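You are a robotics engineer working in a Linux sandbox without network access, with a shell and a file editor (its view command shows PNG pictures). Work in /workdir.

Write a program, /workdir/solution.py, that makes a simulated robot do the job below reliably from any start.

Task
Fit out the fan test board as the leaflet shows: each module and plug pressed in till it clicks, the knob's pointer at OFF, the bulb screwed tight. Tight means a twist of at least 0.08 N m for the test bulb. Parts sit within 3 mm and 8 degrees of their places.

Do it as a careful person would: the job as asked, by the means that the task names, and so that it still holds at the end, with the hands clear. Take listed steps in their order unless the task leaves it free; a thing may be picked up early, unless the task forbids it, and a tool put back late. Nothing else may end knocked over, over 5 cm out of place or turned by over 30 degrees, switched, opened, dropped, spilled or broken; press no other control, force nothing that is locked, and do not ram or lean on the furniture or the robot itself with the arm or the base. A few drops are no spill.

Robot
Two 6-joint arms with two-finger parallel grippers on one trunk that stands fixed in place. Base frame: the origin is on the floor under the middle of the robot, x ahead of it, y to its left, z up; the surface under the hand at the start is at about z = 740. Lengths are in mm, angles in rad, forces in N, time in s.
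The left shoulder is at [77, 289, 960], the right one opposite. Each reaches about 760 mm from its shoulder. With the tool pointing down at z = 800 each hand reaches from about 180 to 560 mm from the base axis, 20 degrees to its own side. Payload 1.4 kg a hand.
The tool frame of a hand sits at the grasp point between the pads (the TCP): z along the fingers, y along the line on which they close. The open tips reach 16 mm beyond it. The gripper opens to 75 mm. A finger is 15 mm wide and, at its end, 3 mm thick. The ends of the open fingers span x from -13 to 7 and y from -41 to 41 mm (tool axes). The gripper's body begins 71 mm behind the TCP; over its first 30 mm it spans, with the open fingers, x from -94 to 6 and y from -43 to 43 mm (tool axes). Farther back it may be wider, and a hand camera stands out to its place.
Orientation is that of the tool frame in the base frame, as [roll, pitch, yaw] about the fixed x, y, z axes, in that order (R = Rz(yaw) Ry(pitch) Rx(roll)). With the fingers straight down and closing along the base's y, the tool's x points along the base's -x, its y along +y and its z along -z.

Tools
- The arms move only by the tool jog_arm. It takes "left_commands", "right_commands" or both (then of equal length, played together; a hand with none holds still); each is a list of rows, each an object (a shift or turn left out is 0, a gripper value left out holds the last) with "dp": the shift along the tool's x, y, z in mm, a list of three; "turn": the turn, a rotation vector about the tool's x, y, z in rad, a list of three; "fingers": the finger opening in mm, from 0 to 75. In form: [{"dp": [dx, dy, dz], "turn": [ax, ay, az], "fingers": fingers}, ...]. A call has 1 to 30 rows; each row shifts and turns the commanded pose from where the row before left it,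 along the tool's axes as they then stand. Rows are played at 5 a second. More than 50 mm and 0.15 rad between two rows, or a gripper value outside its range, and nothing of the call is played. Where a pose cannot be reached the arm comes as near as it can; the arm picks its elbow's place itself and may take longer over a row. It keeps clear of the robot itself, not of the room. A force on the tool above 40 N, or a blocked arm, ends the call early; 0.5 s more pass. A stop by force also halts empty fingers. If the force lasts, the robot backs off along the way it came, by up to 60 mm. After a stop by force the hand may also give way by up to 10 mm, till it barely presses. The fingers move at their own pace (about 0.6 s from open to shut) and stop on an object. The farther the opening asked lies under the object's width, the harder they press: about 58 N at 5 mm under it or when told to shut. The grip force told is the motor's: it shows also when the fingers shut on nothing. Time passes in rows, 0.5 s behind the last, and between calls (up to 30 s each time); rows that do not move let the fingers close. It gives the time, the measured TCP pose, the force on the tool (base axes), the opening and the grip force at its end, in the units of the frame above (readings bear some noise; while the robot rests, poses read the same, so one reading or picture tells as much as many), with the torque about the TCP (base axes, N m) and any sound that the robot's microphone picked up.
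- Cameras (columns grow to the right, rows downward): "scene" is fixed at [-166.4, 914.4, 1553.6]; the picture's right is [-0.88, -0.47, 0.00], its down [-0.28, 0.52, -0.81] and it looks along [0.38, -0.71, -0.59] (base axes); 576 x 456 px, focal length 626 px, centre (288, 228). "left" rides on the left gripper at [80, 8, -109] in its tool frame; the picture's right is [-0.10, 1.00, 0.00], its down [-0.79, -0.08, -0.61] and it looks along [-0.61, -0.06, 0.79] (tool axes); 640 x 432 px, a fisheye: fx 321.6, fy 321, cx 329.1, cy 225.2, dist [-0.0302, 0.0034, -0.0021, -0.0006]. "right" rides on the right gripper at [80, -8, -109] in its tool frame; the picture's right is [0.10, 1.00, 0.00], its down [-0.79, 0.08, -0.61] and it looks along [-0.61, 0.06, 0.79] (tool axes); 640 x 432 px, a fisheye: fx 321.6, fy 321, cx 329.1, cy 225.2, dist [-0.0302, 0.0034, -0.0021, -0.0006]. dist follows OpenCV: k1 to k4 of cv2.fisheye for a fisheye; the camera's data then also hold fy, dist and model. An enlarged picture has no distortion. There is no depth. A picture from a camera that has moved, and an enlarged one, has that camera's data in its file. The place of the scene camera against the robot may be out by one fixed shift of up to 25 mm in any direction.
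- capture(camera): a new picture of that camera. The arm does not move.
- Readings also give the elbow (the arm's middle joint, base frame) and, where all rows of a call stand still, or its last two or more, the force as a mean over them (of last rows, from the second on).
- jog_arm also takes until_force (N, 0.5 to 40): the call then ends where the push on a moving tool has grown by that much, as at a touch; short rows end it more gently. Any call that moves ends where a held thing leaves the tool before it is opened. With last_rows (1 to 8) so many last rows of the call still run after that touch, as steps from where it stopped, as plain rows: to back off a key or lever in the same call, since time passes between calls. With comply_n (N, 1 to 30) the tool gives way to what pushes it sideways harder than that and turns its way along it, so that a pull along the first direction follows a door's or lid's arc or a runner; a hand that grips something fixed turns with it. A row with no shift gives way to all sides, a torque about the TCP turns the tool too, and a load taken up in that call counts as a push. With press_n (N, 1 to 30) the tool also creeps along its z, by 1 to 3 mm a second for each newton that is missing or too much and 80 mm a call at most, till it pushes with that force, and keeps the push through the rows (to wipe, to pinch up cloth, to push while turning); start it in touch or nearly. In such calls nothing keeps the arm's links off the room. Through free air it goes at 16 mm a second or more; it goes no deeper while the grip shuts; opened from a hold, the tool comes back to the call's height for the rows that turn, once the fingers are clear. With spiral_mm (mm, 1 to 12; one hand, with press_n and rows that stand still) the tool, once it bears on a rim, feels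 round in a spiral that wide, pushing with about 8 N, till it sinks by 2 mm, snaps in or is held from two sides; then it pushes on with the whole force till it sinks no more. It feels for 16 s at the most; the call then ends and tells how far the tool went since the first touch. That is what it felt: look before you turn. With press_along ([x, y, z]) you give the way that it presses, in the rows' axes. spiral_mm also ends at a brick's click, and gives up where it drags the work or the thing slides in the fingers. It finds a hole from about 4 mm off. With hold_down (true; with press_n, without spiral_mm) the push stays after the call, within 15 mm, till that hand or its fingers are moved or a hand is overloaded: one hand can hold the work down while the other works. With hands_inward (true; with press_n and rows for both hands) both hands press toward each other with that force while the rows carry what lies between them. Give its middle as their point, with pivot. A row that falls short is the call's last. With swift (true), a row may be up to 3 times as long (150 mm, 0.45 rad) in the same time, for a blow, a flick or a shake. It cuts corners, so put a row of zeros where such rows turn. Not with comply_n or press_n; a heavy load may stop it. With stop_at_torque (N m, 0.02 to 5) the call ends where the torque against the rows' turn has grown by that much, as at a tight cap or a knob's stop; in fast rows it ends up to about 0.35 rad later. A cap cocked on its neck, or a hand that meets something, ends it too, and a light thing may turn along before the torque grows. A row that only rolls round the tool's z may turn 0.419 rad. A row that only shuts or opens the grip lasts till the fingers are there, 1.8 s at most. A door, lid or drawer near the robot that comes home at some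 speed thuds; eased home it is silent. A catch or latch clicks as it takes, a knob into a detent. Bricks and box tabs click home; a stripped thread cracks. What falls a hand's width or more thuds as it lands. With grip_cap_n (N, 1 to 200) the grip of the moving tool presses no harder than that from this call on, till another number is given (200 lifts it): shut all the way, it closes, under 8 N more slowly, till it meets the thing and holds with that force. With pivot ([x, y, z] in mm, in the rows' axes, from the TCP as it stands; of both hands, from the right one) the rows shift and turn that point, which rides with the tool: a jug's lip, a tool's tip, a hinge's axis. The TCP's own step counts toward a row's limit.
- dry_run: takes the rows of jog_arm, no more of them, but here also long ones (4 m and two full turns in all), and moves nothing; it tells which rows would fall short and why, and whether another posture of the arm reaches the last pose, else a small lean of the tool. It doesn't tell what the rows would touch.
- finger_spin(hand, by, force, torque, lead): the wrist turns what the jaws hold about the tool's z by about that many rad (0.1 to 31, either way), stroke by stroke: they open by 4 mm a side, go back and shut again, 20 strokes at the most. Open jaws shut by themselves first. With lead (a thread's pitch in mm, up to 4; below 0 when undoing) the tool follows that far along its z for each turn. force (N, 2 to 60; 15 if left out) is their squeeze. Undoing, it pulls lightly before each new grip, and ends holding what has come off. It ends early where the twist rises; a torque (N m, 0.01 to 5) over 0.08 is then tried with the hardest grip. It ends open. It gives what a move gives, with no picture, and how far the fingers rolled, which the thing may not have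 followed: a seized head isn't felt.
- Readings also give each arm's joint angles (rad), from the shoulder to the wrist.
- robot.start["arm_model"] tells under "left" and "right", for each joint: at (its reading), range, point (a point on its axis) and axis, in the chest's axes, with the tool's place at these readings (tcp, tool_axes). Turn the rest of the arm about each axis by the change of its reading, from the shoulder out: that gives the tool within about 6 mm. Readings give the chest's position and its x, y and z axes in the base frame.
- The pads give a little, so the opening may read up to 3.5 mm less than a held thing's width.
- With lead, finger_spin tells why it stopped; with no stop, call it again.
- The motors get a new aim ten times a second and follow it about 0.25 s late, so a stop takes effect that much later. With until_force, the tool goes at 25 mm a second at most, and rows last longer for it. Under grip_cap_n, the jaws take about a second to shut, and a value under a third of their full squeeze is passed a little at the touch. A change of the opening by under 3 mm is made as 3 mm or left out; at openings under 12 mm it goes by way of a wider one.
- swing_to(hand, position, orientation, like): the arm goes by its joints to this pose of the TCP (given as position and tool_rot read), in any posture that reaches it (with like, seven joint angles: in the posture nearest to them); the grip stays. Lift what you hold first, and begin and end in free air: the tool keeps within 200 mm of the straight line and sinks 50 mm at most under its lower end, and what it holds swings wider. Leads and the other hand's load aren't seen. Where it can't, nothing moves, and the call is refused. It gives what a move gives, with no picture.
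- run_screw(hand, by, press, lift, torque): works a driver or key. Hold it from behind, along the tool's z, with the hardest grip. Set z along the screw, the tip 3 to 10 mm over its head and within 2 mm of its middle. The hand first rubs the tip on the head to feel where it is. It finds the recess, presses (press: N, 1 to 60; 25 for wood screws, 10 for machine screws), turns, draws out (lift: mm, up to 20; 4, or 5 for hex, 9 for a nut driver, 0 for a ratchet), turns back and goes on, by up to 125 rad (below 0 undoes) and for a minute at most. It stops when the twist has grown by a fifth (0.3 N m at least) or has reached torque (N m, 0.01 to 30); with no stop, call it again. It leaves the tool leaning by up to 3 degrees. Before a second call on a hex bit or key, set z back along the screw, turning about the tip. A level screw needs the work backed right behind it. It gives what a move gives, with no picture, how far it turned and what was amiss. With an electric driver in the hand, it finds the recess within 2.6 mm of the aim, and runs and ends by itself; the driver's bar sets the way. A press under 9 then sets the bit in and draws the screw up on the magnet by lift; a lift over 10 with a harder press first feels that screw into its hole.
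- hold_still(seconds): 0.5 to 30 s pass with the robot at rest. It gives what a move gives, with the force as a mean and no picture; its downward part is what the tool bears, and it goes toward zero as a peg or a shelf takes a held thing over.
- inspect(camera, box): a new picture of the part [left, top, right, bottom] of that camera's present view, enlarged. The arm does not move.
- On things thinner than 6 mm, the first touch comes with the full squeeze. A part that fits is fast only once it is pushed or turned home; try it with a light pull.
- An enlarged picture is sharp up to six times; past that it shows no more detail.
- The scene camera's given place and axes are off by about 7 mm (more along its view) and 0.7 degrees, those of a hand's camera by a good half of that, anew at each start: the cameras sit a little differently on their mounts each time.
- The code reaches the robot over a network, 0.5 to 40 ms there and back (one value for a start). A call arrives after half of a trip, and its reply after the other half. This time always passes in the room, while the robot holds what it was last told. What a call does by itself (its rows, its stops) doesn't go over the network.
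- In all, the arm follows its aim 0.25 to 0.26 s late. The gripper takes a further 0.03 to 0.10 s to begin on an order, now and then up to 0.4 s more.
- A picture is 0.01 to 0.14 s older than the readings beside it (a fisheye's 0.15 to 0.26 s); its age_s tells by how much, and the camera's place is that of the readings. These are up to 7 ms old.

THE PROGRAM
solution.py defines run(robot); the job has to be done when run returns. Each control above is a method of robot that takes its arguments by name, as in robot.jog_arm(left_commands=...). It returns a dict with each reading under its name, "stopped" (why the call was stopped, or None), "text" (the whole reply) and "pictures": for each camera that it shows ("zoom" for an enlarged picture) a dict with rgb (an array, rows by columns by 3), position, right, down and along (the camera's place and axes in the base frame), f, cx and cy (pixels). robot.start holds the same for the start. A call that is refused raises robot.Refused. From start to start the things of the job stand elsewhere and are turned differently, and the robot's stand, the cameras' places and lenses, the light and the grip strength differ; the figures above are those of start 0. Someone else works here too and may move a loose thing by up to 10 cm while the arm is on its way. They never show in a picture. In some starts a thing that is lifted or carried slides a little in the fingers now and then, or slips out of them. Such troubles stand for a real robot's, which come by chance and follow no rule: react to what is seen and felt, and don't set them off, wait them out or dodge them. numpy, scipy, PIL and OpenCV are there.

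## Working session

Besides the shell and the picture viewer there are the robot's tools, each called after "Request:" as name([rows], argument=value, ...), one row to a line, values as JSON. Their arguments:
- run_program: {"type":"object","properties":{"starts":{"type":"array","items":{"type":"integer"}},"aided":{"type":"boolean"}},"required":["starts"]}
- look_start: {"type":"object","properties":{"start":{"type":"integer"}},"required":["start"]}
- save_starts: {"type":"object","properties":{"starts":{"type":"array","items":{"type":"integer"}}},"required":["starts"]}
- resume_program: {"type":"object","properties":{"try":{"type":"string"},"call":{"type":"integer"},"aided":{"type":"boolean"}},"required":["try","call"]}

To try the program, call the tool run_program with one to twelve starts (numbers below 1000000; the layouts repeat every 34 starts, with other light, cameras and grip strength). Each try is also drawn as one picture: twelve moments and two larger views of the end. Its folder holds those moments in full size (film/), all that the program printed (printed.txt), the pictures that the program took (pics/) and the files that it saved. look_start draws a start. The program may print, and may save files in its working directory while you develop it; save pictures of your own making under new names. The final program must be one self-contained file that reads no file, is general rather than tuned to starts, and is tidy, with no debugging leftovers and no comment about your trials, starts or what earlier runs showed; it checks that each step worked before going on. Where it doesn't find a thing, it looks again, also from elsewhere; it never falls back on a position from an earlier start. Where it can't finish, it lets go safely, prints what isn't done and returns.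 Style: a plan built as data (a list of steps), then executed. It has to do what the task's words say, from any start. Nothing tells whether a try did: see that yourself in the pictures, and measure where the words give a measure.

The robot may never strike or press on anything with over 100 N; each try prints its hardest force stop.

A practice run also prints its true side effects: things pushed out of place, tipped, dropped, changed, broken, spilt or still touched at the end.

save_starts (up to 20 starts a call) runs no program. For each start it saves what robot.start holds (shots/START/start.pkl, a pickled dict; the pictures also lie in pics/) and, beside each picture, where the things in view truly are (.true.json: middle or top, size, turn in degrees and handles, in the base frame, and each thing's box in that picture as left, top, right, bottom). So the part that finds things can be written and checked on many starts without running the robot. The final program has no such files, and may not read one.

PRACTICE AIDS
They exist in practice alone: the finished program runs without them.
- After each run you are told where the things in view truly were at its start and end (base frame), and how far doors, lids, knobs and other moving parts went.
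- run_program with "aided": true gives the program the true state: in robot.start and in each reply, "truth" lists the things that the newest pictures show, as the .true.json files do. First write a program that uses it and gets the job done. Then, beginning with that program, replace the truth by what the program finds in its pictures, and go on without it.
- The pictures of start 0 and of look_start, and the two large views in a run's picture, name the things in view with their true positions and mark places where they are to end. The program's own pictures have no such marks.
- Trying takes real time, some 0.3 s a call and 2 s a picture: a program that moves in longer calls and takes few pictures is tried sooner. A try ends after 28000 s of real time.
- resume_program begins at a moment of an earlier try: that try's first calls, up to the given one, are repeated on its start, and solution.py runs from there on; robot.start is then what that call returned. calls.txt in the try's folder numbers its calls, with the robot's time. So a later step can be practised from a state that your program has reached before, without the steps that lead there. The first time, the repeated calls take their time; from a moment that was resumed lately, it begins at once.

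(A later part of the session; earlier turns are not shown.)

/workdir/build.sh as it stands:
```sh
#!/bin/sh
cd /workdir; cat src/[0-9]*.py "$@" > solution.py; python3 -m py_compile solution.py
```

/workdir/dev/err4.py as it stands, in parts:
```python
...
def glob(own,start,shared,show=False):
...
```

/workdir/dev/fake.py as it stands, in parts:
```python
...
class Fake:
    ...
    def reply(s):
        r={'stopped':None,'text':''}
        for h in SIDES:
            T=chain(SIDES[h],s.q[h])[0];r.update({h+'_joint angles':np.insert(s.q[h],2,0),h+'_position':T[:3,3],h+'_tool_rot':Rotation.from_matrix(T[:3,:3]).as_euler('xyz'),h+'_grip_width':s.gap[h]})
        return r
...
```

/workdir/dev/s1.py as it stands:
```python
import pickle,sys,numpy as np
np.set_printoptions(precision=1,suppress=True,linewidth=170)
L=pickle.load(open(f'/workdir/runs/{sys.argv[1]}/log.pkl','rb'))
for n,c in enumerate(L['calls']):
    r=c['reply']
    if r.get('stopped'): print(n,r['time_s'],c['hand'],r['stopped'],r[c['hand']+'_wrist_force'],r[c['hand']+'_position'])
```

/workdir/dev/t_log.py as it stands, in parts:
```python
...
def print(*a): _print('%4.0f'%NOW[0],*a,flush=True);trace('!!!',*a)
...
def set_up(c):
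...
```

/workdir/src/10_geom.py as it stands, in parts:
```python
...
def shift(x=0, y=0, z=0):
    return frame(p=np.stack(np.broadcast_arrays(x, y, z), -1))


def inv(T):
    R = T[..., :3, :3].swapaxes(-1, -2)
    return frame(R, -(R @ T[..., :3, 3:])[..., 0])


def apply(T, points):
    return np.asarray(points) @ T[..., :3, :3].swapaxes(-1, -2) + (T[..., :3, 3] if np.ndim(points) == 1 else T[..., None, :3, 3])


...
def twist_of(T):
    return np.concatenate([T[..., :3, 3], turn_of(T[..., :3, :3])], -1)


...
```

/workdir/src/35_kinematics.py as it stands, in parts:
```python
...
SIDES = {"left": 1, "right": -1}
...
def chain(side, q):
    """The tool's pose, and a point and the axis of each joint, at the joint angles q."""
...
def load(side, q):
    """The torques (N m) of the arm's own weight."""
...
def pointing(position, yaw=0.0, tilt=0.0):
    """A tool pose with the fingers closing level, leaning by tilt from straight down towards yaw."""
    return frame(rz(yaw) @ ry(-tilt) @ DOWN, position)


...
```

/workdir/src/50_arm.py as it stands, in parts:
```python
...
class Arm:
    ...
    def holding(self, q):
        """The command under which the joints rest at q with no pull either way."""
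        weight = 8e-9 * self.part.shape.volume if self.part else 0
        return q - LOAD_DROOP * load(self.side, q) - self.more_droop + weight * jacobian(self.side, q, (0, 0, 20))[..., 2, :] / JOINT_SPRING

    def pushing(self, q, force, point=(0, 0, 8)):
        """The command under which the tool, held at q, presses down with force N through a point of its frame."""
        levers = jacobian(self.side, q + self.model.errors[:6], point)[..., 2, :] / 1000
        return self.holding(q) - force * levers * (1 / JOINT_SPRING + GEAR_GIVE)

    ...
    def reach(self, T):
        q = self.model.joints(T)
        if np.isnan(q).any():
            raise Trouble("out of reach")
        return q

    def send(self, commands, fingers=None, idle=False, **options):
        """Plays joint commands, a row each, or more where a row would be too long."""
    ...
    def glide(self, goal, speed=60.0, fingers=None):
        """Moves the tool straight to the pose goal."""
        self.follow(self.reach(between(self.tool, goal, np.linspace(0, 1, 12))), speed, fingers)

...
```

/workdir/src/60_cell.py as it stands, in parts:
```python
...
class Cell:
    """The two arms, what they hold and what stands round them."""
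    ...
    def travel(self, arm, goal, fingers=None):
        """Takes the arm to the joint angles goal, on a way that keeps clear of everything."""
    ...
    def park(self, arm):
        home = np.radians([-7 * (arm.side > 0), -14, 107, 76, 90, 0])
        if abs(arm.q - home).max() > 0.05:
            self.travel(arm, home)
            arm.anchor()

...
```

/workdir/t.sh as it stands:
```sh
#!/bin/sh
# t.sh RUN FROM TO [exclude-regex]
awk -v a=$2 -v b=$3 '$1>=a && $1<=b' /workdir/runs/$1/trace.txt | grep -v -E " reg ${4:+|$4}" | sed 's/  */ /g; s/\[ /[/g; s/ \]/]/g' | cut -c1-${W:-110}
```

Request:
run_program(starts=[3])

```text
start 3: the program ran to its end; ended at 194 s after 148 calls; force stops 0; side effects: none; picture: runs/023_start3/film.png
truly, at the start (base frame, mm): bulb holder middle [511.0, 213.0, 763.0], turned 152.0 degrees; capacitor socket middle [343.0, 100.0, 753.0], turned -13.0 degrees; two-pin socket middle [332.0, -406.0, 753.0], turned -157.0 degrees; three-pin socket middle [573.0, 138.0, 753.0], turned -96.0 degrees; main switch middle [326.0, 8.0, 755.0], turned -34.0 degrees; fuse base middle [437.0, 129.0, 753.0], turned 69.0 degrees; pilot lamp middle [336.0, -496.0, 756.0], turned -20.0 degrees; rocker switch middle [327.0, 181.0, 755.0], turned 84.0 degrees; rocker switch middle [613.0, -77.0, 755.0], turned 179.0 degrees; rocker switch middle [418.0, 26.0, 755.0], turned 50.0 degrees; fan regulator middle [332.0, -105.0, 759.0], turned 92.0 degrees; test bulb middle [609.0, -248.0, 776.0], turned 41.0 degrees; fuse carrier middle [314.0, -318.0, 749.0], turned 78.0 degrees; regulator knob middle [367.0, -248.0, 749.0], turned -149.0 degrees; test capacitor middle [420.0, -421.0, 752.0], turned -162.0 degrees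; test capacitor middle [439.0, -325.0, 766.0], turned 68.0 degrees
truly, at the end (base frame, mm): bulb holder middle [511.0, 213.0, 763.0], turned 152.0 degrees; capacitor socket middle [343.0, 100.0, 753.0], turned -13.0 degrees; two-pin socket middle [332.0, -406.0, 753.0], turned -157.0 degrees; three-pin socket middle [573.0, 138.0, 753.0], turned -96.0 degrees; main switch middle [326.0, 8.0, 755.0], turned -34.0 degrees; fuse base middle [437.0, 129.0, 753.0], turned 69.0 degrees; pilot lamp middle [336.0, -496.0, 756.0], turned -20.0 degrees; rocker switch middle [327.0, 181.0, 755.0], turned 84.0 degrees; rocker switch middle [613.0, -77.0, 755.0], turned 179.0 degrees; rocker switch middle [418.0, 26.0, 755.0], turned 50.0 degrees; fan regulator middle [332.0, -105.0, 759.0], turned 92.0 degrees; test bulb middle [609.0, -248.0, 776.0], turned 41.0 degrees; fuse carrier middle [314.0, -318.0, 749.0], turned 78.0 degrees; regulator knob middle [367.0, -248.0, 749.0], turned -149.0 degrees; test capacitor middle [420.0, -421.0, 752.0], turned -162.0 degrees; test capacitor middle [439.0, -325.0, 766.0], turned 68.0 degrees
  33 0.45 slow stop F 26.0 154  stopped in row 3 : the arm was blocked (han
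  33     last ok 25.0 148 [ 0.   9.7  5.3  8.6 -0.5  0.1] [144, 132, 113] 23.6 [-3.5, 1.8, 24.4]
  65 0.45 fast stop F 26.0 154  stopped in row 5 : the arm was blocked (han
  65     last ok 24.0 143 [-0.  10.   4.1  9.6 -0.5  0.1] [142, 130, 111] 23.7 [-2.1, 1.7, 23.5]
  79 0.45 swift stop F 26.0 154  stopped in row 2 : the arm was blocked (han
  79     last ok 22.0 132 [-0.   8.6  5.   7.8 -0.4  0. ] [132, 121, 103] 21.4 [-1.2, 1.3, 22.0]
  94 0.9 slow stop F 11.0 86  stopped in row 3 : the arm was blocked (han
  94     last ok 10.0 78 [-0.   4.2  2.2  8.5 -1.6  0.3] [89, 72, 52] 14.9 [0.3, 0.4, 10.2]
 104 0.9 fast stop F 10.0 78  stopped in row 5 : the arm was blocked (han
 104     last ok 8.0 63 [ 0.1  3.3  1.8  6.7 -1.2  0.2] [71, 57, 41] 11.8 [1.0, -0.8, 7.2]
 111 0.9 swift stop F 14.0 109  stopped in row 2 : the arm was blocked (han
 111     last ok
 135 0.8 slow stop F 17.0 114  stopped in row 3 : the arm was blocked (han
 135     last ok 16.0 108 [0.1 6.7 3.2 9.1 5.5 0.3] [118, 99, 78] 20.0 [-1.7, 1.9, 17.0]
 153 0.8 fast stop F 16.0 108  stopped in row 5 : the arm was blocked (han
 153     last ok 14.0 95 [-0.   5.9  2.7  8.2  4.8  0.3] [104, 87, 68] 17.5 [0.0, 1.5, 13.6]
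 162 0.8 swift stop F 18.0 121  stopped in row 2 : the arm was blocked (han
 162     last ok 14.0 95 [0.  5.9 2.6 8.3 5.  0.3] [104, 87, 67] 17.7 [0.0, 0.5, 13.4]
 176 1.1 slow stop F 8.0 78  stopped in row 5 : the arm was blocked (han
 176     last ok
 183 1.1 fast stop F 8.0 78  stopped in row 5 : the arm was blocked (han
 183     last ok
 191 1.1 swift stop F 14.0 134  stopped in row 2 : the arm was blocked (han
 191     last ok
 194 cpu 1
```

```bash
cd /workdir && cat > dev/s3.py <<'EOF'
from dev.lib import *
L=pickle.load(open(f'/workdir/runs/{sys.argv[1]}/log.pkl','rb'));a,b=map(float,sys.argv[2:4])
np.set_printoptions(precision=1)
for c in L['calls']:
    r=c['reply'];h=c['hand']
    if a<=r['time_s']<=b:
        q=np.delete(r[h+'_joint angles'],2);print(r['time_s'],h[0],np.degrees(q).round(),'lead',np.degrees(c['cmd']-q).round(1),np.round(r[h+'_position']),np.round(r[h+'_wrist_force']),r[h+'_grip_width'],r.get('heard') or '')
EOF
python3 -m dev.s3 022_start5 276 302 | sed 's/  */ /g'; ls runs/022_start5/film
```

```text
277.8 l [ 35. 49. 65. 43. 104. 31.] lead [ 0.2 -0.4 -0.3 0.1 0. -0. ] [505. 11. 856.] [-1. 1. 0.] 41.3 
281.9 l [ -7. -14. 107. 76. 90. -0.] lead [-0. -0.1 -0.2 -0.2 0.3 0.2] [ 264. 326. 1020.] [ 0. -0. -0.] 41.3 
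282.6 l [ -7. -14. 107. 76. 90. -0.] lead [ 0.1 -0.1 -0.2 0.2 0.1 0. ] [ 264. 326. 1020.] [-1. -1. -0.] 41.3 
287.1 r [69. 58. 51. 42. 88. 10.] lead [ 0.9 1. -1.7 0. 0.4 -0.2] [254. 238. 844.] [ -4. -10. 1.] 60.2 
288.2 r [69. 61. 48. 43. 90. 10.] lead [ 2.7 1.1 -4.4 2.9 4.1 -0.8] [259. 240. 834.] [-0. -4. 1.] 60.2 
290.2 r [70. 63. 51. 41. 91. 9.] lead [ 2.1 -0.4 -2.6 0.6 3.1 -0.3] [253. 234. 799.] [0. 2. 2.] 60.2 
291.3 r [69. 63. 51. 39. 90. 9.] lead [ 2.2 -0.8 -1. 1. 1.9 -0.3] [260. 239. 803.] [ 4. 9. -2.] 60.2 
292.0 r [69. 62. 51. 39. 90. 9.] lead [ 2. -0.2 -0.5 0.7 1.3 -0.1] [261. 242. 810.] [ 3. 8. -2.] 60.2 
293.2 r [68. 59. 53. 38. 90. 9.] lead [ 2.8 3. -2.1 1.2 1.4 0.1] [270. 241. 833.] [ 4. 8. -0.] 60.2 
295.9 r [69. 59. 53. 36. 94. 8.] lead [ 2.6 5.1 -3.3 1.9 0.2 0.7] [272. 244. 833.] [-0. -1. -0.] 60.2 
297.6 r [69. 59. 55. 35. 93. 8.] lead [ 2.1 3.7 -2. 1.7 0.8 0.6] [266. 245. 825.] [ 1. 5. -0.] 60.2 
299.1 r [69. 59. 57. 33. 93. 8.] lead [ 2. 2.8 -2.3 1.4 -0.3 0.5] [266. 241. 816.] [ 2. 8. -2.] 60.2 
300.8 r [69. 58. 59. 31. 93. 8.] lead [ 2.3 2.6 -2. 1.7 0.5 0.6] [268. 243. 816.] [ 3. 10. -2.] 60.2 
301.7 l [ -7. -14. 107. 76. 90. -0.] lead [-0.1 -0.1 -0.1 0.2 0.1 0. ] [ 264. 325. 1020.] [-0. -0. -0.] 49.3 
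00_0s.png
01_27s.png
02_52s.png
03_77s.png
04_104s.png
05_123s.png
06_164s.png
07_197s.png
08_245s.png
09_304s.png
10_359s.png
11_438s.png
```

```bash
cd /workdir && cat > dev/t_x9.py <<'EOF'
USE_CACHE=True
def _run(robot):
    cell=Cell(robot);set_up(cell);arm=cell.arms[0];cell.park(cell.arms[1])
    X,yaw,tilt=-60,-.3,.9
    T=pointing(apply(cell.board,[X,0,0]),yaw,tilt)@shift(z=-16);T=shift(z=6.5*np.sin(tilt))@T
    cell.travel(arm,arm.reach(shift(z=30)@T),0);aim=shift(z=16)
    for swift in (False,True):
      for F,n in ((16,2),(16,4),(16,8),(24,2),(24,4),(24,8)):
        arm.glide(shift(z=10)@T);arm.glide(T,30);q=arm.reach(shift(z=-1)@T);half=arm.pushing(q,6,aim[:3,3]);cmd=arm.pushing(q,F,aim[:3,3])
        arm.send([half]*2);t=arm.reply['time_s']
        try: arm.send([cmd]*n+[half],swift=swift);print(swift,F,n,'ok %.1f'%(arm.reply['time_s']-t))
        except Trouble as e: print(swift,F,n,str(e)[25:80],'%.1f'%(arm.reply['time_s']-t))
        arm.send([arm.holding(q)]*2)
    arm.glide(shift(z=30)@T);cell.park(arm)
    arm=cell.arms[1];cell.travel(arm,arm.reach(pointing([263,228,830],np.radians(62),.39)),60)
    goal=pointing([263,228,800],np.radians(62),.39);step=twist_of(inv(chain(-1,arm.command)[0])@chain(-1,arm.reach(goal))[0])
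    print(np.degrees(arm.q).round(),np.degrees(arm.command-arm.q).round(1))
    print(robot.dry_run(right_commands=[{'dp':(step[:3]/2).tolist()}]*6)['text'][:700])
EOF
./build.sh dev/t_log.py dev/t_x9.py
```

```text
(no output)
```

Request:
run_program(starts=[3])

```text
start 3: the program ran to its end; ended at 114 s after 70 calls; force stops 0; side effects: none; picture: runs/024_start3/film.png
truly, at the start (base frame, mm): bulb holder middle [511.0, 213.0, 763.0], turned 152.0 degrees; capacitor socket middle [343.0, 100.0, 753.0], turned -13.0 degrees; two-pin socket middle [332.0, -406.0, 753.0], turned -157.0 degrees; three-pin socket middle [573.0, 138.0, 753.0], turned -96.0 degrees; main switch middle [326.0, 8.0, 755.0], turned -34.0 degrees; fuse base middle [437.0, 129.0, 753.0], turned 69.0 degrees; pilot lamp middle [336.0, -496.0, 756.0], turned -20.0 degrees; rocker switch middle [327.0, 181.0, 755.0], turned 84.0 degrees; rocker switch middle [613.0, -77.0, 755.0], turned 179.0 degrees; rocker switch middle [418.0, 26.0, 755.0], turned 50.0 degrees; fan regulator middle [332.0, -105.0, 759.0], turned 92.0 degrees; test bulb middle [609.0, -248.0, 776.0], turned 41.0 degrees; fuse carrier middle [314.0, -318.0, 749.0], turned 78.0 degrees; regulator knob middle [367.0, -248.0, 749.0], turned -149.0 degrees; test capacitor middle [420.0, -421.0, 752.0], turned -162.0 degrees; test capacitor middle [439.0, -325.0, 766.0], turned 68.0 degrees
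truly, at the end (base frame, mm): bulb holder middle [511.0, 213.0, 763.0], turned 152.0 degrees; capacitor socket middle [343.0, 100.0, 753.0], turned -13.0 degrees; two-pin socket middle [332.0, -406.0, 753.0], turned -157.0 degrees; three-pin socket middle [573.0, 138.0, 753.0], turned -96.0 degrees; main switch middle [326.0, 8.0, 755.0], turned -34.0 degrees; fuse base middle [437.0, 129.0, 753.0], turned 69.0 degrees; pilot lamp middle [336.0, -496.0, 756.0], turned -20.0 degrees; rocker switch middle [327.0, 181.0, 755.0], turned 84.0 degrees; rocker switch middle [613.0, -77.0, 755.0], turned 179.0 degrees; rocker switch middle [418.0, 26.0, 755.0], turned 50.0 degrees; fan regulator middle [332.0, -105.0, 759.0], turned 92.0 degrees; test bulb middle [609.0, -248.0, 776.0], turned 41.0 degrees; fuse carrier middle [314.0, -318.0, 749.0], turned 78.0 degrees; regulator knob middle [367.0, -248.0, 749.0], turned -149.0 degrees; test capacitor middle [420.0, -421.0, 752.0], turned -162.0 degrees; test capacitor middle [439.0, -325.0, 766.0], turned 68.0 degrees
  14 False 16 2 ok 1.9
  22 False 16 4 ok 2.3
  31 False 16 8 ok 3.1
  38 False 24 2 ok 2.3
  47 False 24 4 ok 2.7
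  56 False 24 8 ok 3.5
  62 True 16 2 ok 1.1
  69 True 16 4 ok 1.5
  77 True 16 8 ok 2.3
  84 True 24 2 ok 1.5
  92 True 24 4 ok 1.9
 100 True 24 8 ok 2.7
 114 [71. 66. 36. 55. 89.  8.] [ 0.1  0.1 -1.4  0.7  1.  -0.1]
 114 every row is in reach
 114 cpu 1
```

View /workdir/runs/022_start5/film/10_359s.png

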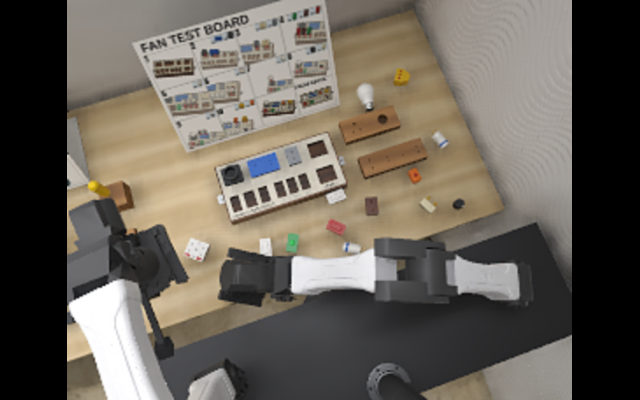

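```bash
cd /workdir && cat > dev/s4.py <<'EOF'
from dev.lib import *
# free-air replies whose joints stay far from the command: where is the arm then?
np.set_printoptions(precision=0)
for run in sorted(glob.glob('/workdir/runs/02[12]*/log.pkl')):
    L=pickle.load(open(run,'rb'));last=-99;ok=[]
    for c in L['calls']:
        r=c['reply'];h=c['hand'];s=SIDES[h];q=np.delete(r[h+'_joint angles'],2);d=np.degrees(c['cmd']-q);T,P,A=chain(s,q)
        if abs(d[0])>1.2 and r['time_s']-last>15:
            last=r['time_s'];print(run[14:26],r['time_s'],h[0],np.degrees(q),'lead',d,'elbow',P[2],'j4',P[3],'j5',P[4])
        if abs(d).max()<1: ok.append((q[0],np.degrees(q),P[2],P[3]))
    if ok: print('   max ok',*max(ok,key=lambda x:x[0])[1:])
EOF
python3 -m dev.s4 | sed 's/  */ /g' | cut -c1-170
```

```text
 max ok [ 63. 3. 127. 6. 134. 78.] [ 75. 270. 1224.] [ 178. 69. 1112.]
 max ok [ 72. 8. 123. 5. 110. -45.] [ 79. 244. 1221.] [ 150. 32. 1105.]
 max ok [ 60. 40. 64. 76. 108. -101.] [ 155. -137. 1163.] [ 283. 81. 1164.]
 max ok [ 66. 11. 107. 75. 106. -50.] [ 89. 236. 1219.] [ 188. 13. 1156.]
 max ok [ 69. 52. 81. 41. 117. -97.] [ 140. -85. 1121.] [217. 119. 994.]
022_start5/l 288.2 r [69. 61. 48. 43. 90. 10.] lead [ 3. 1. -4. 3. 4. -1.] elbow [ 150. -67. 1090.] j4 [ 240. 168. 1067.] j5 [ 252. 200. 1002.]
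022_start5/l 304.8 r [69. 58. 59. 31. 93. 8.] lead [ 2. 3. -2. 2. 0. 1.] elbow [ 147. -72. 1100.] j4 [ 234. 157. 1041.] j5 [248. 194. 979.]
022_start5/l 322.3 r [70. 41. 81. 11. 96. 8.] lead [ 3. 5. -2. 2. 1. 1.] elbow [ 127. -118. 1159.] j4 [ 209. 106. 1078.] j5 [ 227. 157. 1027.]
022_start5/l 340.2 r [ 37. -2. 113. 25. 100. 16.] lead [ 4. 3. -0. 2. 3. 1.] elbow [ 69. -293. 1224.] j4 [ 268. -141. 1189.] j5 [ 308. -110. 1136.]
022_start5/l 379.9 r [ 3. -14. 107. 76. 94. 3.] lead [-3. -0. -1. -0. -4. -3.] elbow [ 18. -302. 1217.] j4 [ 266. -288. 1260.] j5 [ 279. -287. 1187.]
022_start5/l 395.2 r [65. 60. 42. 52. 97. 15.] lead [ 5. 5. -7. -0. -0. 0.] elbow [ 167. -75. 1090.] j4 [ 276. 153. 1096.] j5 [ 290. 182. 1029.]
022_start5/l 412.3 r [69. 63. 51. 40. 99. 16.] lead [ 1. 4. -8. 2. -2. -1.] elbow [ 153. -63. 1081.] j4 [ 244. 168. 1036.] j5 [256. 198. 970.]
022_start5/l 434.1 r [ -3. -28. 112. 82. 93. 4.] lead [ 3. 14. -6. -6. -3. -4.] elbow [ -42. -295. 1194.] j4 [ 196. -306. 1276.] j5 [ 212. -307. 1204.]
 max ok [66. 56. 67. 30. 87. -8.] [ 159. 82. 1107.] [ 257. -135. 1026.]
```

```bash
cd /workdir; wc -l src/*.py
```

```text
    15 src/00_head.py
    13 src/05_plan.py
    94 src/10_geom.py
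   127 src/20_shapes.py
   107 src/25_catalogue.py
   125 src/30_vision.py
   115 src/35_kinematics.py
    64 src/40_hand.py
    48 src/45_room.py
   193 src/47_find.py
   208 src/50_arm.py
    43 src/55_grasp.py
    77 src/60_cell.py
   104 src/62_fetch.py
   179 src/65_plan.py
   124 src/70_sight.py
   141 src/75_hands.py
   163 src/77_fit.py
   115 src/80_start.py
   144 src/90_main.py
  2199 total
```

```bash
cd /workdir; cat src/00_head.py src/05_plan.py src/25_catalogue.py src/50_arm.py
```

```text
import math
from collections import Counter, namedtuple
from contextlib import suppress
from functools import cache, cached_property, partial

import cv2
import numpy as np
from scipy.sparse.csgraph import dijkstra
from scipy.spatial import ConvexHull
from scipy.spatial.distance import cdist
from scipy.spatial.transform import Rotation

cv2.setNumThreads(1)
OPPONENT = np.array([[0.33, 0.34, 0.33], [1.2, -1.2, 0], [-0.7, -0.7, 1.4]], np.float32)

# The leaflet's order: each part's kind, its place on the board, how high its foot ends above the plate, and how deep it goes in.
Step = namedtuple("Step", "kind x y z depth")
PLAN = [Step("bulb holder", -104, 35, -16, 16), Step("capacitor socket", -24, 35, -16, 16),
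        Step("two-pin socket", 52, 35, -16, 16), Step("three-pin socket", 116, 35, -16, 16),
        Step("main switch", -116, -35, -16, 16), Step("fuse base", -80, -35, -16, 16), Step("pilot lamp", -44, -35, -16, 16),
        Step("rocker switch", -4, -35, -16, 16), Step("rocker switch", 27, -35, -16, 16), Step("rocker switch", 58, -35, -16, 16),
        Step("fan regulator", 116, -35, -16, 16),
        Step("bulb", -104, 35, 11, 14),
        Step("fuse carrier", -80, -35, -2, 13), Step("knob", 116, -35, 11.5, 10.5),
        Step("capacitor", -43, 35, -1, 12), Step("capacitor", -5, 35, -1, 12),
        Step("neon tester", 52, 35, -5.2, 16.2), Step("three-pin plug", 116, 35, -5.3, 16.3)]


# ---------------------------------------------------------------- the board and its parts

TABLE, PLATE = 740.0, 780.0
UP = np.array([0.0, 0.0, 1.0])
BODY, CAP = 16.0, 27.0
WINDOWS = [(-104, 35, 48), (-24, 35, 74), (52, 35, 32), (116, 35, 48), (-116, -35, 26), (-80, -35, 30),
           (-44, -35, 26), (-4, -35, 26), (27, -35, 26), (58, -35, 26), (116, -35, 48)]
PLATE_OUTLINE = rect(292, 141, 8, -1)


def drawn(outline, z):
    return at(outline, z + 0.05), UP


def board_shape():
    """The board, with x to the right and y to the back, and its origin on the plate."""
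    marks = [drawn(rounded(PLATE_OUTLINE, 3), -0.05)]
    for x, y, width in WINDOWS:
        window = rect(width - 3.6, 40.4, x, y)
        marks.append(drawn(window, -0.05))
        for a, b in zip(at(window, -3), np.roll(at(window, -3), -1, 0)):
            marks.append((np.array([a + 4 * unit(b - a), b - 4 * unit(b - a)]), np.cross(UP, unit(b - a))))
    return Shape([], marks)


def module(width, solids=(), marks=()):
    body = [at(rect(width - 6.6, 37.4), 0), *prism(rect(width - 4, 40), 1.3, BODY + 0.2)]
    return Shape([body, prism(rounded(rect(width, 44), 2), BODY, CAP), *solids], marks, 1.5)


def pin(r, top, x, y):
    return lathe([(r - 0.9, 0), (r, 1.1), (r, top + 0.3)], x, y, 10)


def blade(y):
    return [at(rect(1, 6, 0, y), 0), *prism(rect(2, 7, 0, y), 0.8, 13.3)]


def holes(*places):
    return [drawn(circle(r, x, y, 12), CAP) for r, x, y in places]


def dome(r, z, rise, start=0.0):
    return [(r * math.cos(a), z + rise * math.sin(a)) for a in np.linspace(start, 1.42, 7)]


PLUG_OUTLINE = [(-19, -18), (19, -18), (19, 2), (8, 20), (-8, 20), (-19, 2)]
SHAPES = {
    "bulb holder": module(48, [lathe([(18, CAP - 0.2), (18, 45.7)], n=32)], [drawn(circle(13.3, n=32), 45.7)]),
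    "capacitor socket": module(74, marks=holes(*[(1.75, x, y) for x, y in grid([-19, 19], [-5, 5])])),
    "two-pin socket": module(32, marks=holes((2.25, 0, -8), (2.25, 0, 8))),
    "three-pin socket": module(48, marks=holes((3.75, 0, 11), (2.75, -9.5, -8), (2.75, 9.5, -8))),
    "main switch": module(26, [pillow(rect(15, 30), 2.05, 22, 31, 2)]),
    "fuse base": module(30, marks=[drawn(rect(2.6, 7.6, 0, y), CAP) for y in (-11, 11)]),
    "pilot lamp": module(26, [lathe([(7, CAP - 0.2)] + dome(7, 28.7, 3), n=20)]),
    "rocker switch": module(26, [pillow(rect(15, 30), 2.05, 22, 31, 2)]),
    "fan regulator": module(48, [lathe([(3, CAP - 0.2), (3, 37), (2, 38)], n=16)],
                            [drawn(rect(13, 6, x, 17.35), CAP) for x in (-14.5, 14.5)]),
    "bulb": Shape([lathe([(5, 0), (12.7, 4.6), (12.7, 19.7)], n=32), lathe([(14.6, 19.5), (15.05, 31.5)], n=32),
                   lathe([(13.2, 27), (21.05, 44), (22.3, 48.6), (22.2, 52.6), (21.3, 61.5), (19.3, 64.8), (16.25, 67.6),
                          (10.4, 71.4), (3, 73)], n=32)], spacing=1.5),
    "fuse carrier": Shape([pillow(rect(18, 38), 3.05, 13, 33, 3), blade(-11), blade(11)], spacing=1.2),
    "knob": Shape([lathe([(12, 0), (12.35, 19.2)])], [drawn(rect(2.2, 9.8, 0, 6.8), 19.2)], 1.2),
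    "capacitor": Shape([lathe([(12, 12), (12, 52.2), (11.2, 53)], n=32), pin(1.5, 12, 0, -5), pin(1.5, 12, 0, 5)],
                       [(at(circle(12.05, n=32), z), at(circle(1, n=32), 0)) for z in (41.4, 46.5)], 1.2),
    "neon tester": Shape([pillow(rect(22, 34), 4.05, 16.2, 38.2, 4), pin(2, 16.2, 0, -8), pin(2, 16.2, 0, 8),
                          lathe([(5, 38), (3, 41.2)], n=16)], spacing=1.2),
    "three-pin plug": Shape([pillow(PLUG_OUTLINE, 4, 16.3, 40, 1.5), pin(3.5, 16.3, 0, 11), pin(2.5, 16.3, -9.5, -8),
                             pin(2.5, 16.3, 9.5, -8)] + [lathe([(3, 39.8), (2, 42)], x, -7, 12) for x in (-10, 0, 10)],
                            spacing=1.2),
}
BOARD = board_shape()
BOARD_BOX = Shape([prism(rect(298, 147, 8, -1), TABLE - PLATE, 0)], spacing=20)
RACKS = {"long rack": ((285, -30), Shape([prism(rect(166, 55), 0, 24)], spacing=4)),
         "short rack": ((285, 60), Shape([prism(rect(150, 60), 0, 24)], spacing=4))}

# Each kind's colour (hue against the white plate, then brightness against the table), and the number of
# turns about its axis that leave it the same (0: any turn).
WHITE, CREAM, BLACK = (0.97, 0.99, 1.04, 1.45), (1.03, 1.02, 0.95, 1.33), (0.95, 0.98, 1.07, 0.45)
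LOOKS = {"bulb holder": (BLACK, 2), "capacitor socket": ((0.57, 0.87, 1.56, 0.9), 2),
         "two-pin socket": ((0.93, 0.98, 1.09, 0.98), 2), "three-pin socket": (CREAM, 1),
         "main switch": ((1.55, 0.71, 0.74, 0.72), 2), "fuse base": ((1.22, 0.91, 0.87, 0.57), 2),
         "pilot lamp": ((0.65, 1.46, 0.89, 0.72), 2), "rocker switch": (WHITE, 2), "fan regulator": (WHITE, 1),
         "bulb": (WHITE, 0), "fuse carrier": (CREAM, 2), "knob": (BLACK, 1), "capacitor": (WHITE, 2),
         "neon tester": ((1.55, 0.9, 0.55, 0.8), 2), "three-pin plug": ((1.36, 1.13, 0.51, 0.9), 1)}
TABLE_HUE = np.array([1.115, 1.02, 0.865])
ROUND = ("bulb", "knob", "capacitor")
LOOSE = (*ROUND, "fuse carrier", "neon tester", "three-pin plug")


@cache
def rests(kind):
    """The poses in which a part can lie on a level top with its middle over the origin; upright comes first."""
    shape, order = SHAPES[kind], LOOKS[kind][1]
    heart = shape.centre + {"bulb": -8, "capacitor": 5}.get(kind, 2) * UP
    planes = ConvexHull(shape.corners - heart).equations
    feet = -planes[:, :3] * planes[:, 3:]
    planes = planes[(feet @ planes[:, :3].T + planes[:, 3]).max(1) < 0.02]
    twins = rz(np.arange(0, 2 * np.pi, 0.1 if kind in ROUND else 2 * np.pi / order))
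    downs = [-UP]
    for down in planes[np.argsort(-planes[:, 3]), :3]:
        if (twins @ down @ np.transpose(downs)).max() < 0.9:
            downs.append(down)
    turns = [ry(np.pi - math.acos(min(down[2], 1))) @ rz(-heading(down)) for down in downs[1:]]
    return [frame(R, -np.r_[R[:2] @ shape.centre, (shape.corners @ R[2]).min()]) for R in [np.eye(3), *turns]]


# ---------------------------------------------------------------- moving an arm

JOINT_DRAG = np.radians([0.55, 0.66, 0.3, 1.15, 1.25, 0.9])
LOAD_DRAG = np.radians([0, 0.105, 0.13, 0.2, 0.2, 0])
LOAD_DROOP = np.radians([0, 0.028, 0.035, 0, 0, 0])
JOINT_STICK = np.radians([0.3, 0.2, 0.15, 0.8, 0.6, 0.6])
NUDGE_GAIN = np.array([0.65, 1, 1, 0.52, 0.48, 0.5])
JOINT_LAG = np.array([0.06, 0.06, 0.06, 0.15, 0.15, 0.15])
JOINT_SPRING = np.array([80, 80, 80, 10, 10, 10])
GEAR_PLAY = np.radians([0.18, 0, 0, 0, 0, 0])
ROW_TIME = 0.2


class Trouble(Exception):
    """A step didn't go as it should."""


class Arm:
    """One arm with its hand and camera. Poses are true ones, joint angles are as they read at ease."""

    def __init__(self, robot, hand):
        self.robot, self.hand, self.side = robot, hand, SIDES[hand]
        self.model = Calibration(self.side)
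        self.lens, self.white = robot.start["pictures"][hand], np.ones(3)
        self.q = self.command = self.read(robot.start)
        self.flank, self.more_drag, self.more_droop = np.zeros((3, 6))
        self.stick = np.array([JOINT_STICK, JOINT_STICK])
        self.gap, self.reply = robot.start[hand + "_grip_width"], robot.start
        self.part, self.held, self.pinched, self.strikes, self.heard = None, np.eye(4), 0.0, 0, []

    def read(self, reply):
        """The joint angles that agree best with the joint and the tool readings."""
        q = np.delete(np.array(reply[self.hand + "_joint angles"], float), 2)
        told = frame(Rotation.from_euler("xyz", reply[self.hand + "_tool_rot"]).as_matrix(), reply[self.hand + "_position"])
        weights = np.array([3.3] * 3 + [1100] * 3)
        J = jacobian(self.side, q) * weights[:, None]
        return q + np.linalg.solve(J.T @ J + np.eye(6) * 1700 ** 2, J.T @ (offset(chain(self.side, q)[0], told) * weights))

    def note(self, reply, idle=False):
        """Takes in a reply. Motors that pull read ahead of their links; idle joints are known to have stayed."""
        q = self.read(reply)
        lead = self.command - self.holding(q)
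        q = q - GEAR_PLAY * np.tanh(lead / math.radians(0.16)) - GEAR_GIVE * JOINT_SPRING * lead
        self.q = np.where(idle & (abs(q - self.q) < math.radians(0.15)), self.q, q)
        self.gap, self.reply = reply[self.hand + "_grip_width"], reply
        if reply.get("heard"):
            self.heard.append(reply["heard"])
        if self.part:
            self.part.pose = self.tool @ self.held

    @property
    def tool(self):
        return self.model.tool(self.q)

    @property
    def slipped(self):
        return self.part is not None and self.gap < self.pinched - 7

    def slopes(self, point):
        """How a point of the tool's frame shifts, and the tool turns, with each joint."""
        return jacobian(self.side, self.q + self.model.errors[:6], point)

    def drag(self, q):
        """How far each joint trails its command."""
        return JOINT_DRAG + LOAD_DRAG * abs(load(self.side, q))

    def holding(self, q):
        """The command under which the joints rest at q with no pull either way."""
        weight = 8e-9 * self.part.shape.volume if self.part else 0
        return q - LOAD_DROOP * load(self.side, q) - self.more_droop + weight * jacobian(self.side, q, (0, 0, 20))[..., 2, :] / JOINT_SPRING

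    def pushing(self, q, force, point=(0, 0, 8)):
        """The command under which the tool, held at q, presses down with force N through a point of its frame."""
        levers = jacobian(self.side, q + self.model.errors[:6], point)[..., 2, :] / 1000
        return self.holding(q) - force * levers * (1 / JOINT_SPRING + GEAR_GIVE)

    def resting(self, q, way):
        """The command that holds q with the play taken up on the flank that the last motion, which went this way, has left."""
        self.flank = np.where(abs(way) > 0.5, np.sign(way), self.flank)
        return self.holding(q) + 1.9 * GEAR_PLAY * self.flank

    def reach(self, T):
        q = self.model.joints(T)
        if np.isnan(q).any():
            raise Trouble("out of reach")
        return q

    def send(self, commands, fingers=None, idle=False, **options):
        """Plays joint commands, a row each, or more where a row would be too long."""
        commands = np.array([self.command, *commands])
        poses = chain(self.side, commands)[0]
        steps = twist_of(inv(poses[:-1]) @ poses[1:])
        counts = 1 + (np.maximum(norm(steps[:, :3]) / 45, norm(steps[:, 3:]) / 0.135) / (3 if options.get("swift") else 1)).astype(int)
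        commands = np.vstack([np.linspace(a, b, n + 1)[1:] for a, b, n in zip(commands, commands[1:], counts)])
        for batch in np.array_split(commands, math.ceil(len(commands) / 30)):
            poses = chain(self.side, np.vstack([self.command, batch]))[0]
            rows = [{"dp": step[:3].tolist(), "turn": step[3:].tolist()} for step in twist_of(inv(poses[:-1]) @ poses[1:])]
            if fingers is not None:
                rows[0]["fingers"] = float(fingers)
            reply = self.robot.jog_arm(**{self.hand + "_commands": rows}, **options)
            self.command = self.holding(self.read(reply)) if reply["stopped"] else batch[-1]
            self.note(reply, idle)
            if reply["stopped"]:
                self.anchor()
                raise Trouble(f"the {self.hand} arm was stopped: {reply['stopped']}")
            if self.slipped:
                raise Trouble(f"the {self.part.kind} has slipped out")

    def anchor(self):
        """Sets the robot's commanded pose, which rows only shift and turn, to a known one where the arm is."""
        self.command = self.holding(self.q)
        T = chain(self.side, self.command)[0]
        with suppress(self.robot.Refused):
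            self.note(self.robot.swing_to(hand=self.hand, position=T[:3, 3].tolist(), like=np.insert(self.command, 2, 0).tolist(),
                                          orientation=Rotation.from_matrix(T[:3, :3]).as_euler("xyz").tolist()))

    def follow(self, path, speed, fingers=None, force=0):
        """Runs along joint angles that are given closely, leading the joints by their friction and lag, and pressing down with force N."""
        poses = chain(self.side, path)[0]
        steps = twist_of(inv(poses[:-1]) @ poses[1:])
        length = np.r_[0, np.cumsum(np.max([norm(steps[:, :3]), 330 * norm(steps[:, 3:]), 260 * abs(np.diff(path, axis=0)).max(1)], 0))]
        count = 3 + int(length[-1] / (speed * ROW_TIME))
        strides = np.minimum(np.minimum(np.arange(count), np.arange(count)[::-1]) + 0.7, 3)
        marks = np.r_[0, np.cumsum(strides)] / strides.sum() * length[-1]
        path = np.array([np.interp(marks, length, column) for column in path.T]).T
        rate = np.diff(path, axis=0) / ROW_TIME
        way = np.tanh(np.diff(path, axis=0) / strides[:, None] * strides.sum() / math.radians(0.2))
        commands = self.pushing(path[1:], force) + way * (self.drag(path[1:]) + self.more_drag)
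        commands[:-1] += (rate[:-1] + rate[1:]) / 2 * JOINT_LAG
        self.send([*commands, commands[-1], self.resting(path[-1], way[-1])], fingers)
        if speed > 35 and not force:
            self.learn(way[-1] * (abs(way[-1]) > 0.9), path[-1], 0.2)

    def glide(self, goal, speed=60.0, fingers=None):
        """Moves the tool straight to the pose goal."""
        self.follow(self.reach(between(self.tool, goal, np.linspace(0, 1, 12))), speed, fingers)

    def learn(self, way, goal, rate):
        """Takes a shortfall in free air as a sign of more friction, or of a pull against that way."""
        short = rate / 2 * np.clip(way * (goal - self.q), -0.006, 0.006)
        self.more_drag = np.clip(self.more_drag + short, -0.3 * JOINT_DRAG - 0.002, 0.4 * JOINT_DRAG + 0.002)
        self.more_droop = np.clip(self.more_droop - way * short, -0.005, 0.005)

    def nudge(self, step):
        """Turns joints by small angles against their friction: shoulder and elbow by a steady pull, the others by a pulse."""
        way, before = np.sign(step) * (abs(step) > math.radians(0.04)), self.q
        entries, steady = ((way > 0) * 1, np.arange(6)), (way != 0) & (NUDGE_GAIN == 1)
        kick = self.holding(before) + way * (self.drag(before) + self.stick[entries] + abs(step) / NUDGE_GAIN)
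        pull, kick = np.where(steady, kick, self.resting(before, 0 * way)), np.where(way != 0, kick, self.resting(before, 0 * way))
        self.send([pull] * (2 if steady.any() else 0) + [kick] + [self.resting(before + way * abs(step), way)] * 2, idle=way == 0)
        moved = way * (self.q - before)
        lesson = np.clip(0.5 * (abs(step) - moved) / NUDGE_GAIN + 0.002 * (moved < 0.0006), -0.006, 0.006)
        self.stick[entries] = np.clip(self.stick[entries] + abs(way) * lesson, JOINT_STICK - 0.01, JOINT_STICK + 0.018)

    def settle(self, goal, held=np.eye(4), mm=(0.7, 0.7, 1.2), degrees=(1, 1, 0.8), tries=6, slant=(0, 0)):
        """Nudges the arm till the frame held, given in the tool's, is at goal within mm and degrees along the base's axes.

        With slant, the goal shifts sideways by so much for each mm that the frame is too high.
        """
        weights = np.diag(1 / np.r_[mm, np.radians(degrees)])
        weights[:2, 2] = -np.divide(slant, mm[:2])
        for attempt in range(tries + 1):
            off = weights @ offset(self.tool @ held, goal)
            if abs(off).max() < 1 or attempt == tries:
                return abs(off).max()
            J = weights @ self.slopes(held[:3, 3])
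            for joints in ([3], [4], [3, 4], [3, 4, 5], [0, 3, 4, 5], [1, 3, 4, 5], [2, 3, 4, 5], [0, 1, 3, 4, 5], range(6)):
                step = np.zeros(6)
                step[joints] = np.linalg.solve(J[:, joints].T @ J[:, joints] + np.eye(len(joints)) * 30 ** 2, J[:, joints].T @ off)
                if abs(off - J @ step).max() < 0.7:
                    break
            self.nudge(step)

    def grip(self, opening, force=200):
        self.send([self.command], np.clip(opening, 0, 75), grip_cap_n=force)

    def shoot(self, points):
        """An enlarged picture that takes in the points, as far as the camera sees them."""
        c = apply(inv(self.tool @ self.model.mount), points)
        aside = np.minimum(np.arctan2(norm(c[:, :2]), c[:, 2]), 0.8)
        uv = unit(c[:, :2]) * (aside * self.lens["f"])[:, None] + [self.lens["cx"], self.lens["cy"]]
        size = np.array(self.lens["rgb"].shape[1::-1])
        low = np.clip(uv.min(0), 0, size - 40)
        box = np.r_[low, np.clip(uv.max(0), low + 40, size)].round().astype(int)
        picture = self.robot.inspect(camera=self.hand, box=box.tolist())["pictures"]["zoom"]
        return View(picture, self.tool @ self.model.mount, finger_covers(self.tool, self.gap, 1.0), self.white)


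def lazy_route(nodes, passable):
    """The shortest way from the first node to the second, trying only the links that it would take."""
    cost, tried = cdist(nodes * [1.6, 1.6, 1.2, 1, 1, 1], nodes * [1.6, 1.6, 1.2, 1, 1, 1]) + 0.5, set()
    for _ in range(150):
        before = dijkstra(cost, indices=1, return_predecessors=True)[1]
        if before[0] < 0:
            break
        way = [0]
        while way[-1] != 1:
            way.append(before[way[-1]])
        for a, b in zip(way, way[1:]):
            if (a, b) not in tried and not passable(nodes[a], nodes[b]):
                cost[a, b] = cost[b, a] = 0
                break
            tried.add((a, b))
        else:
            return way
    return None
```

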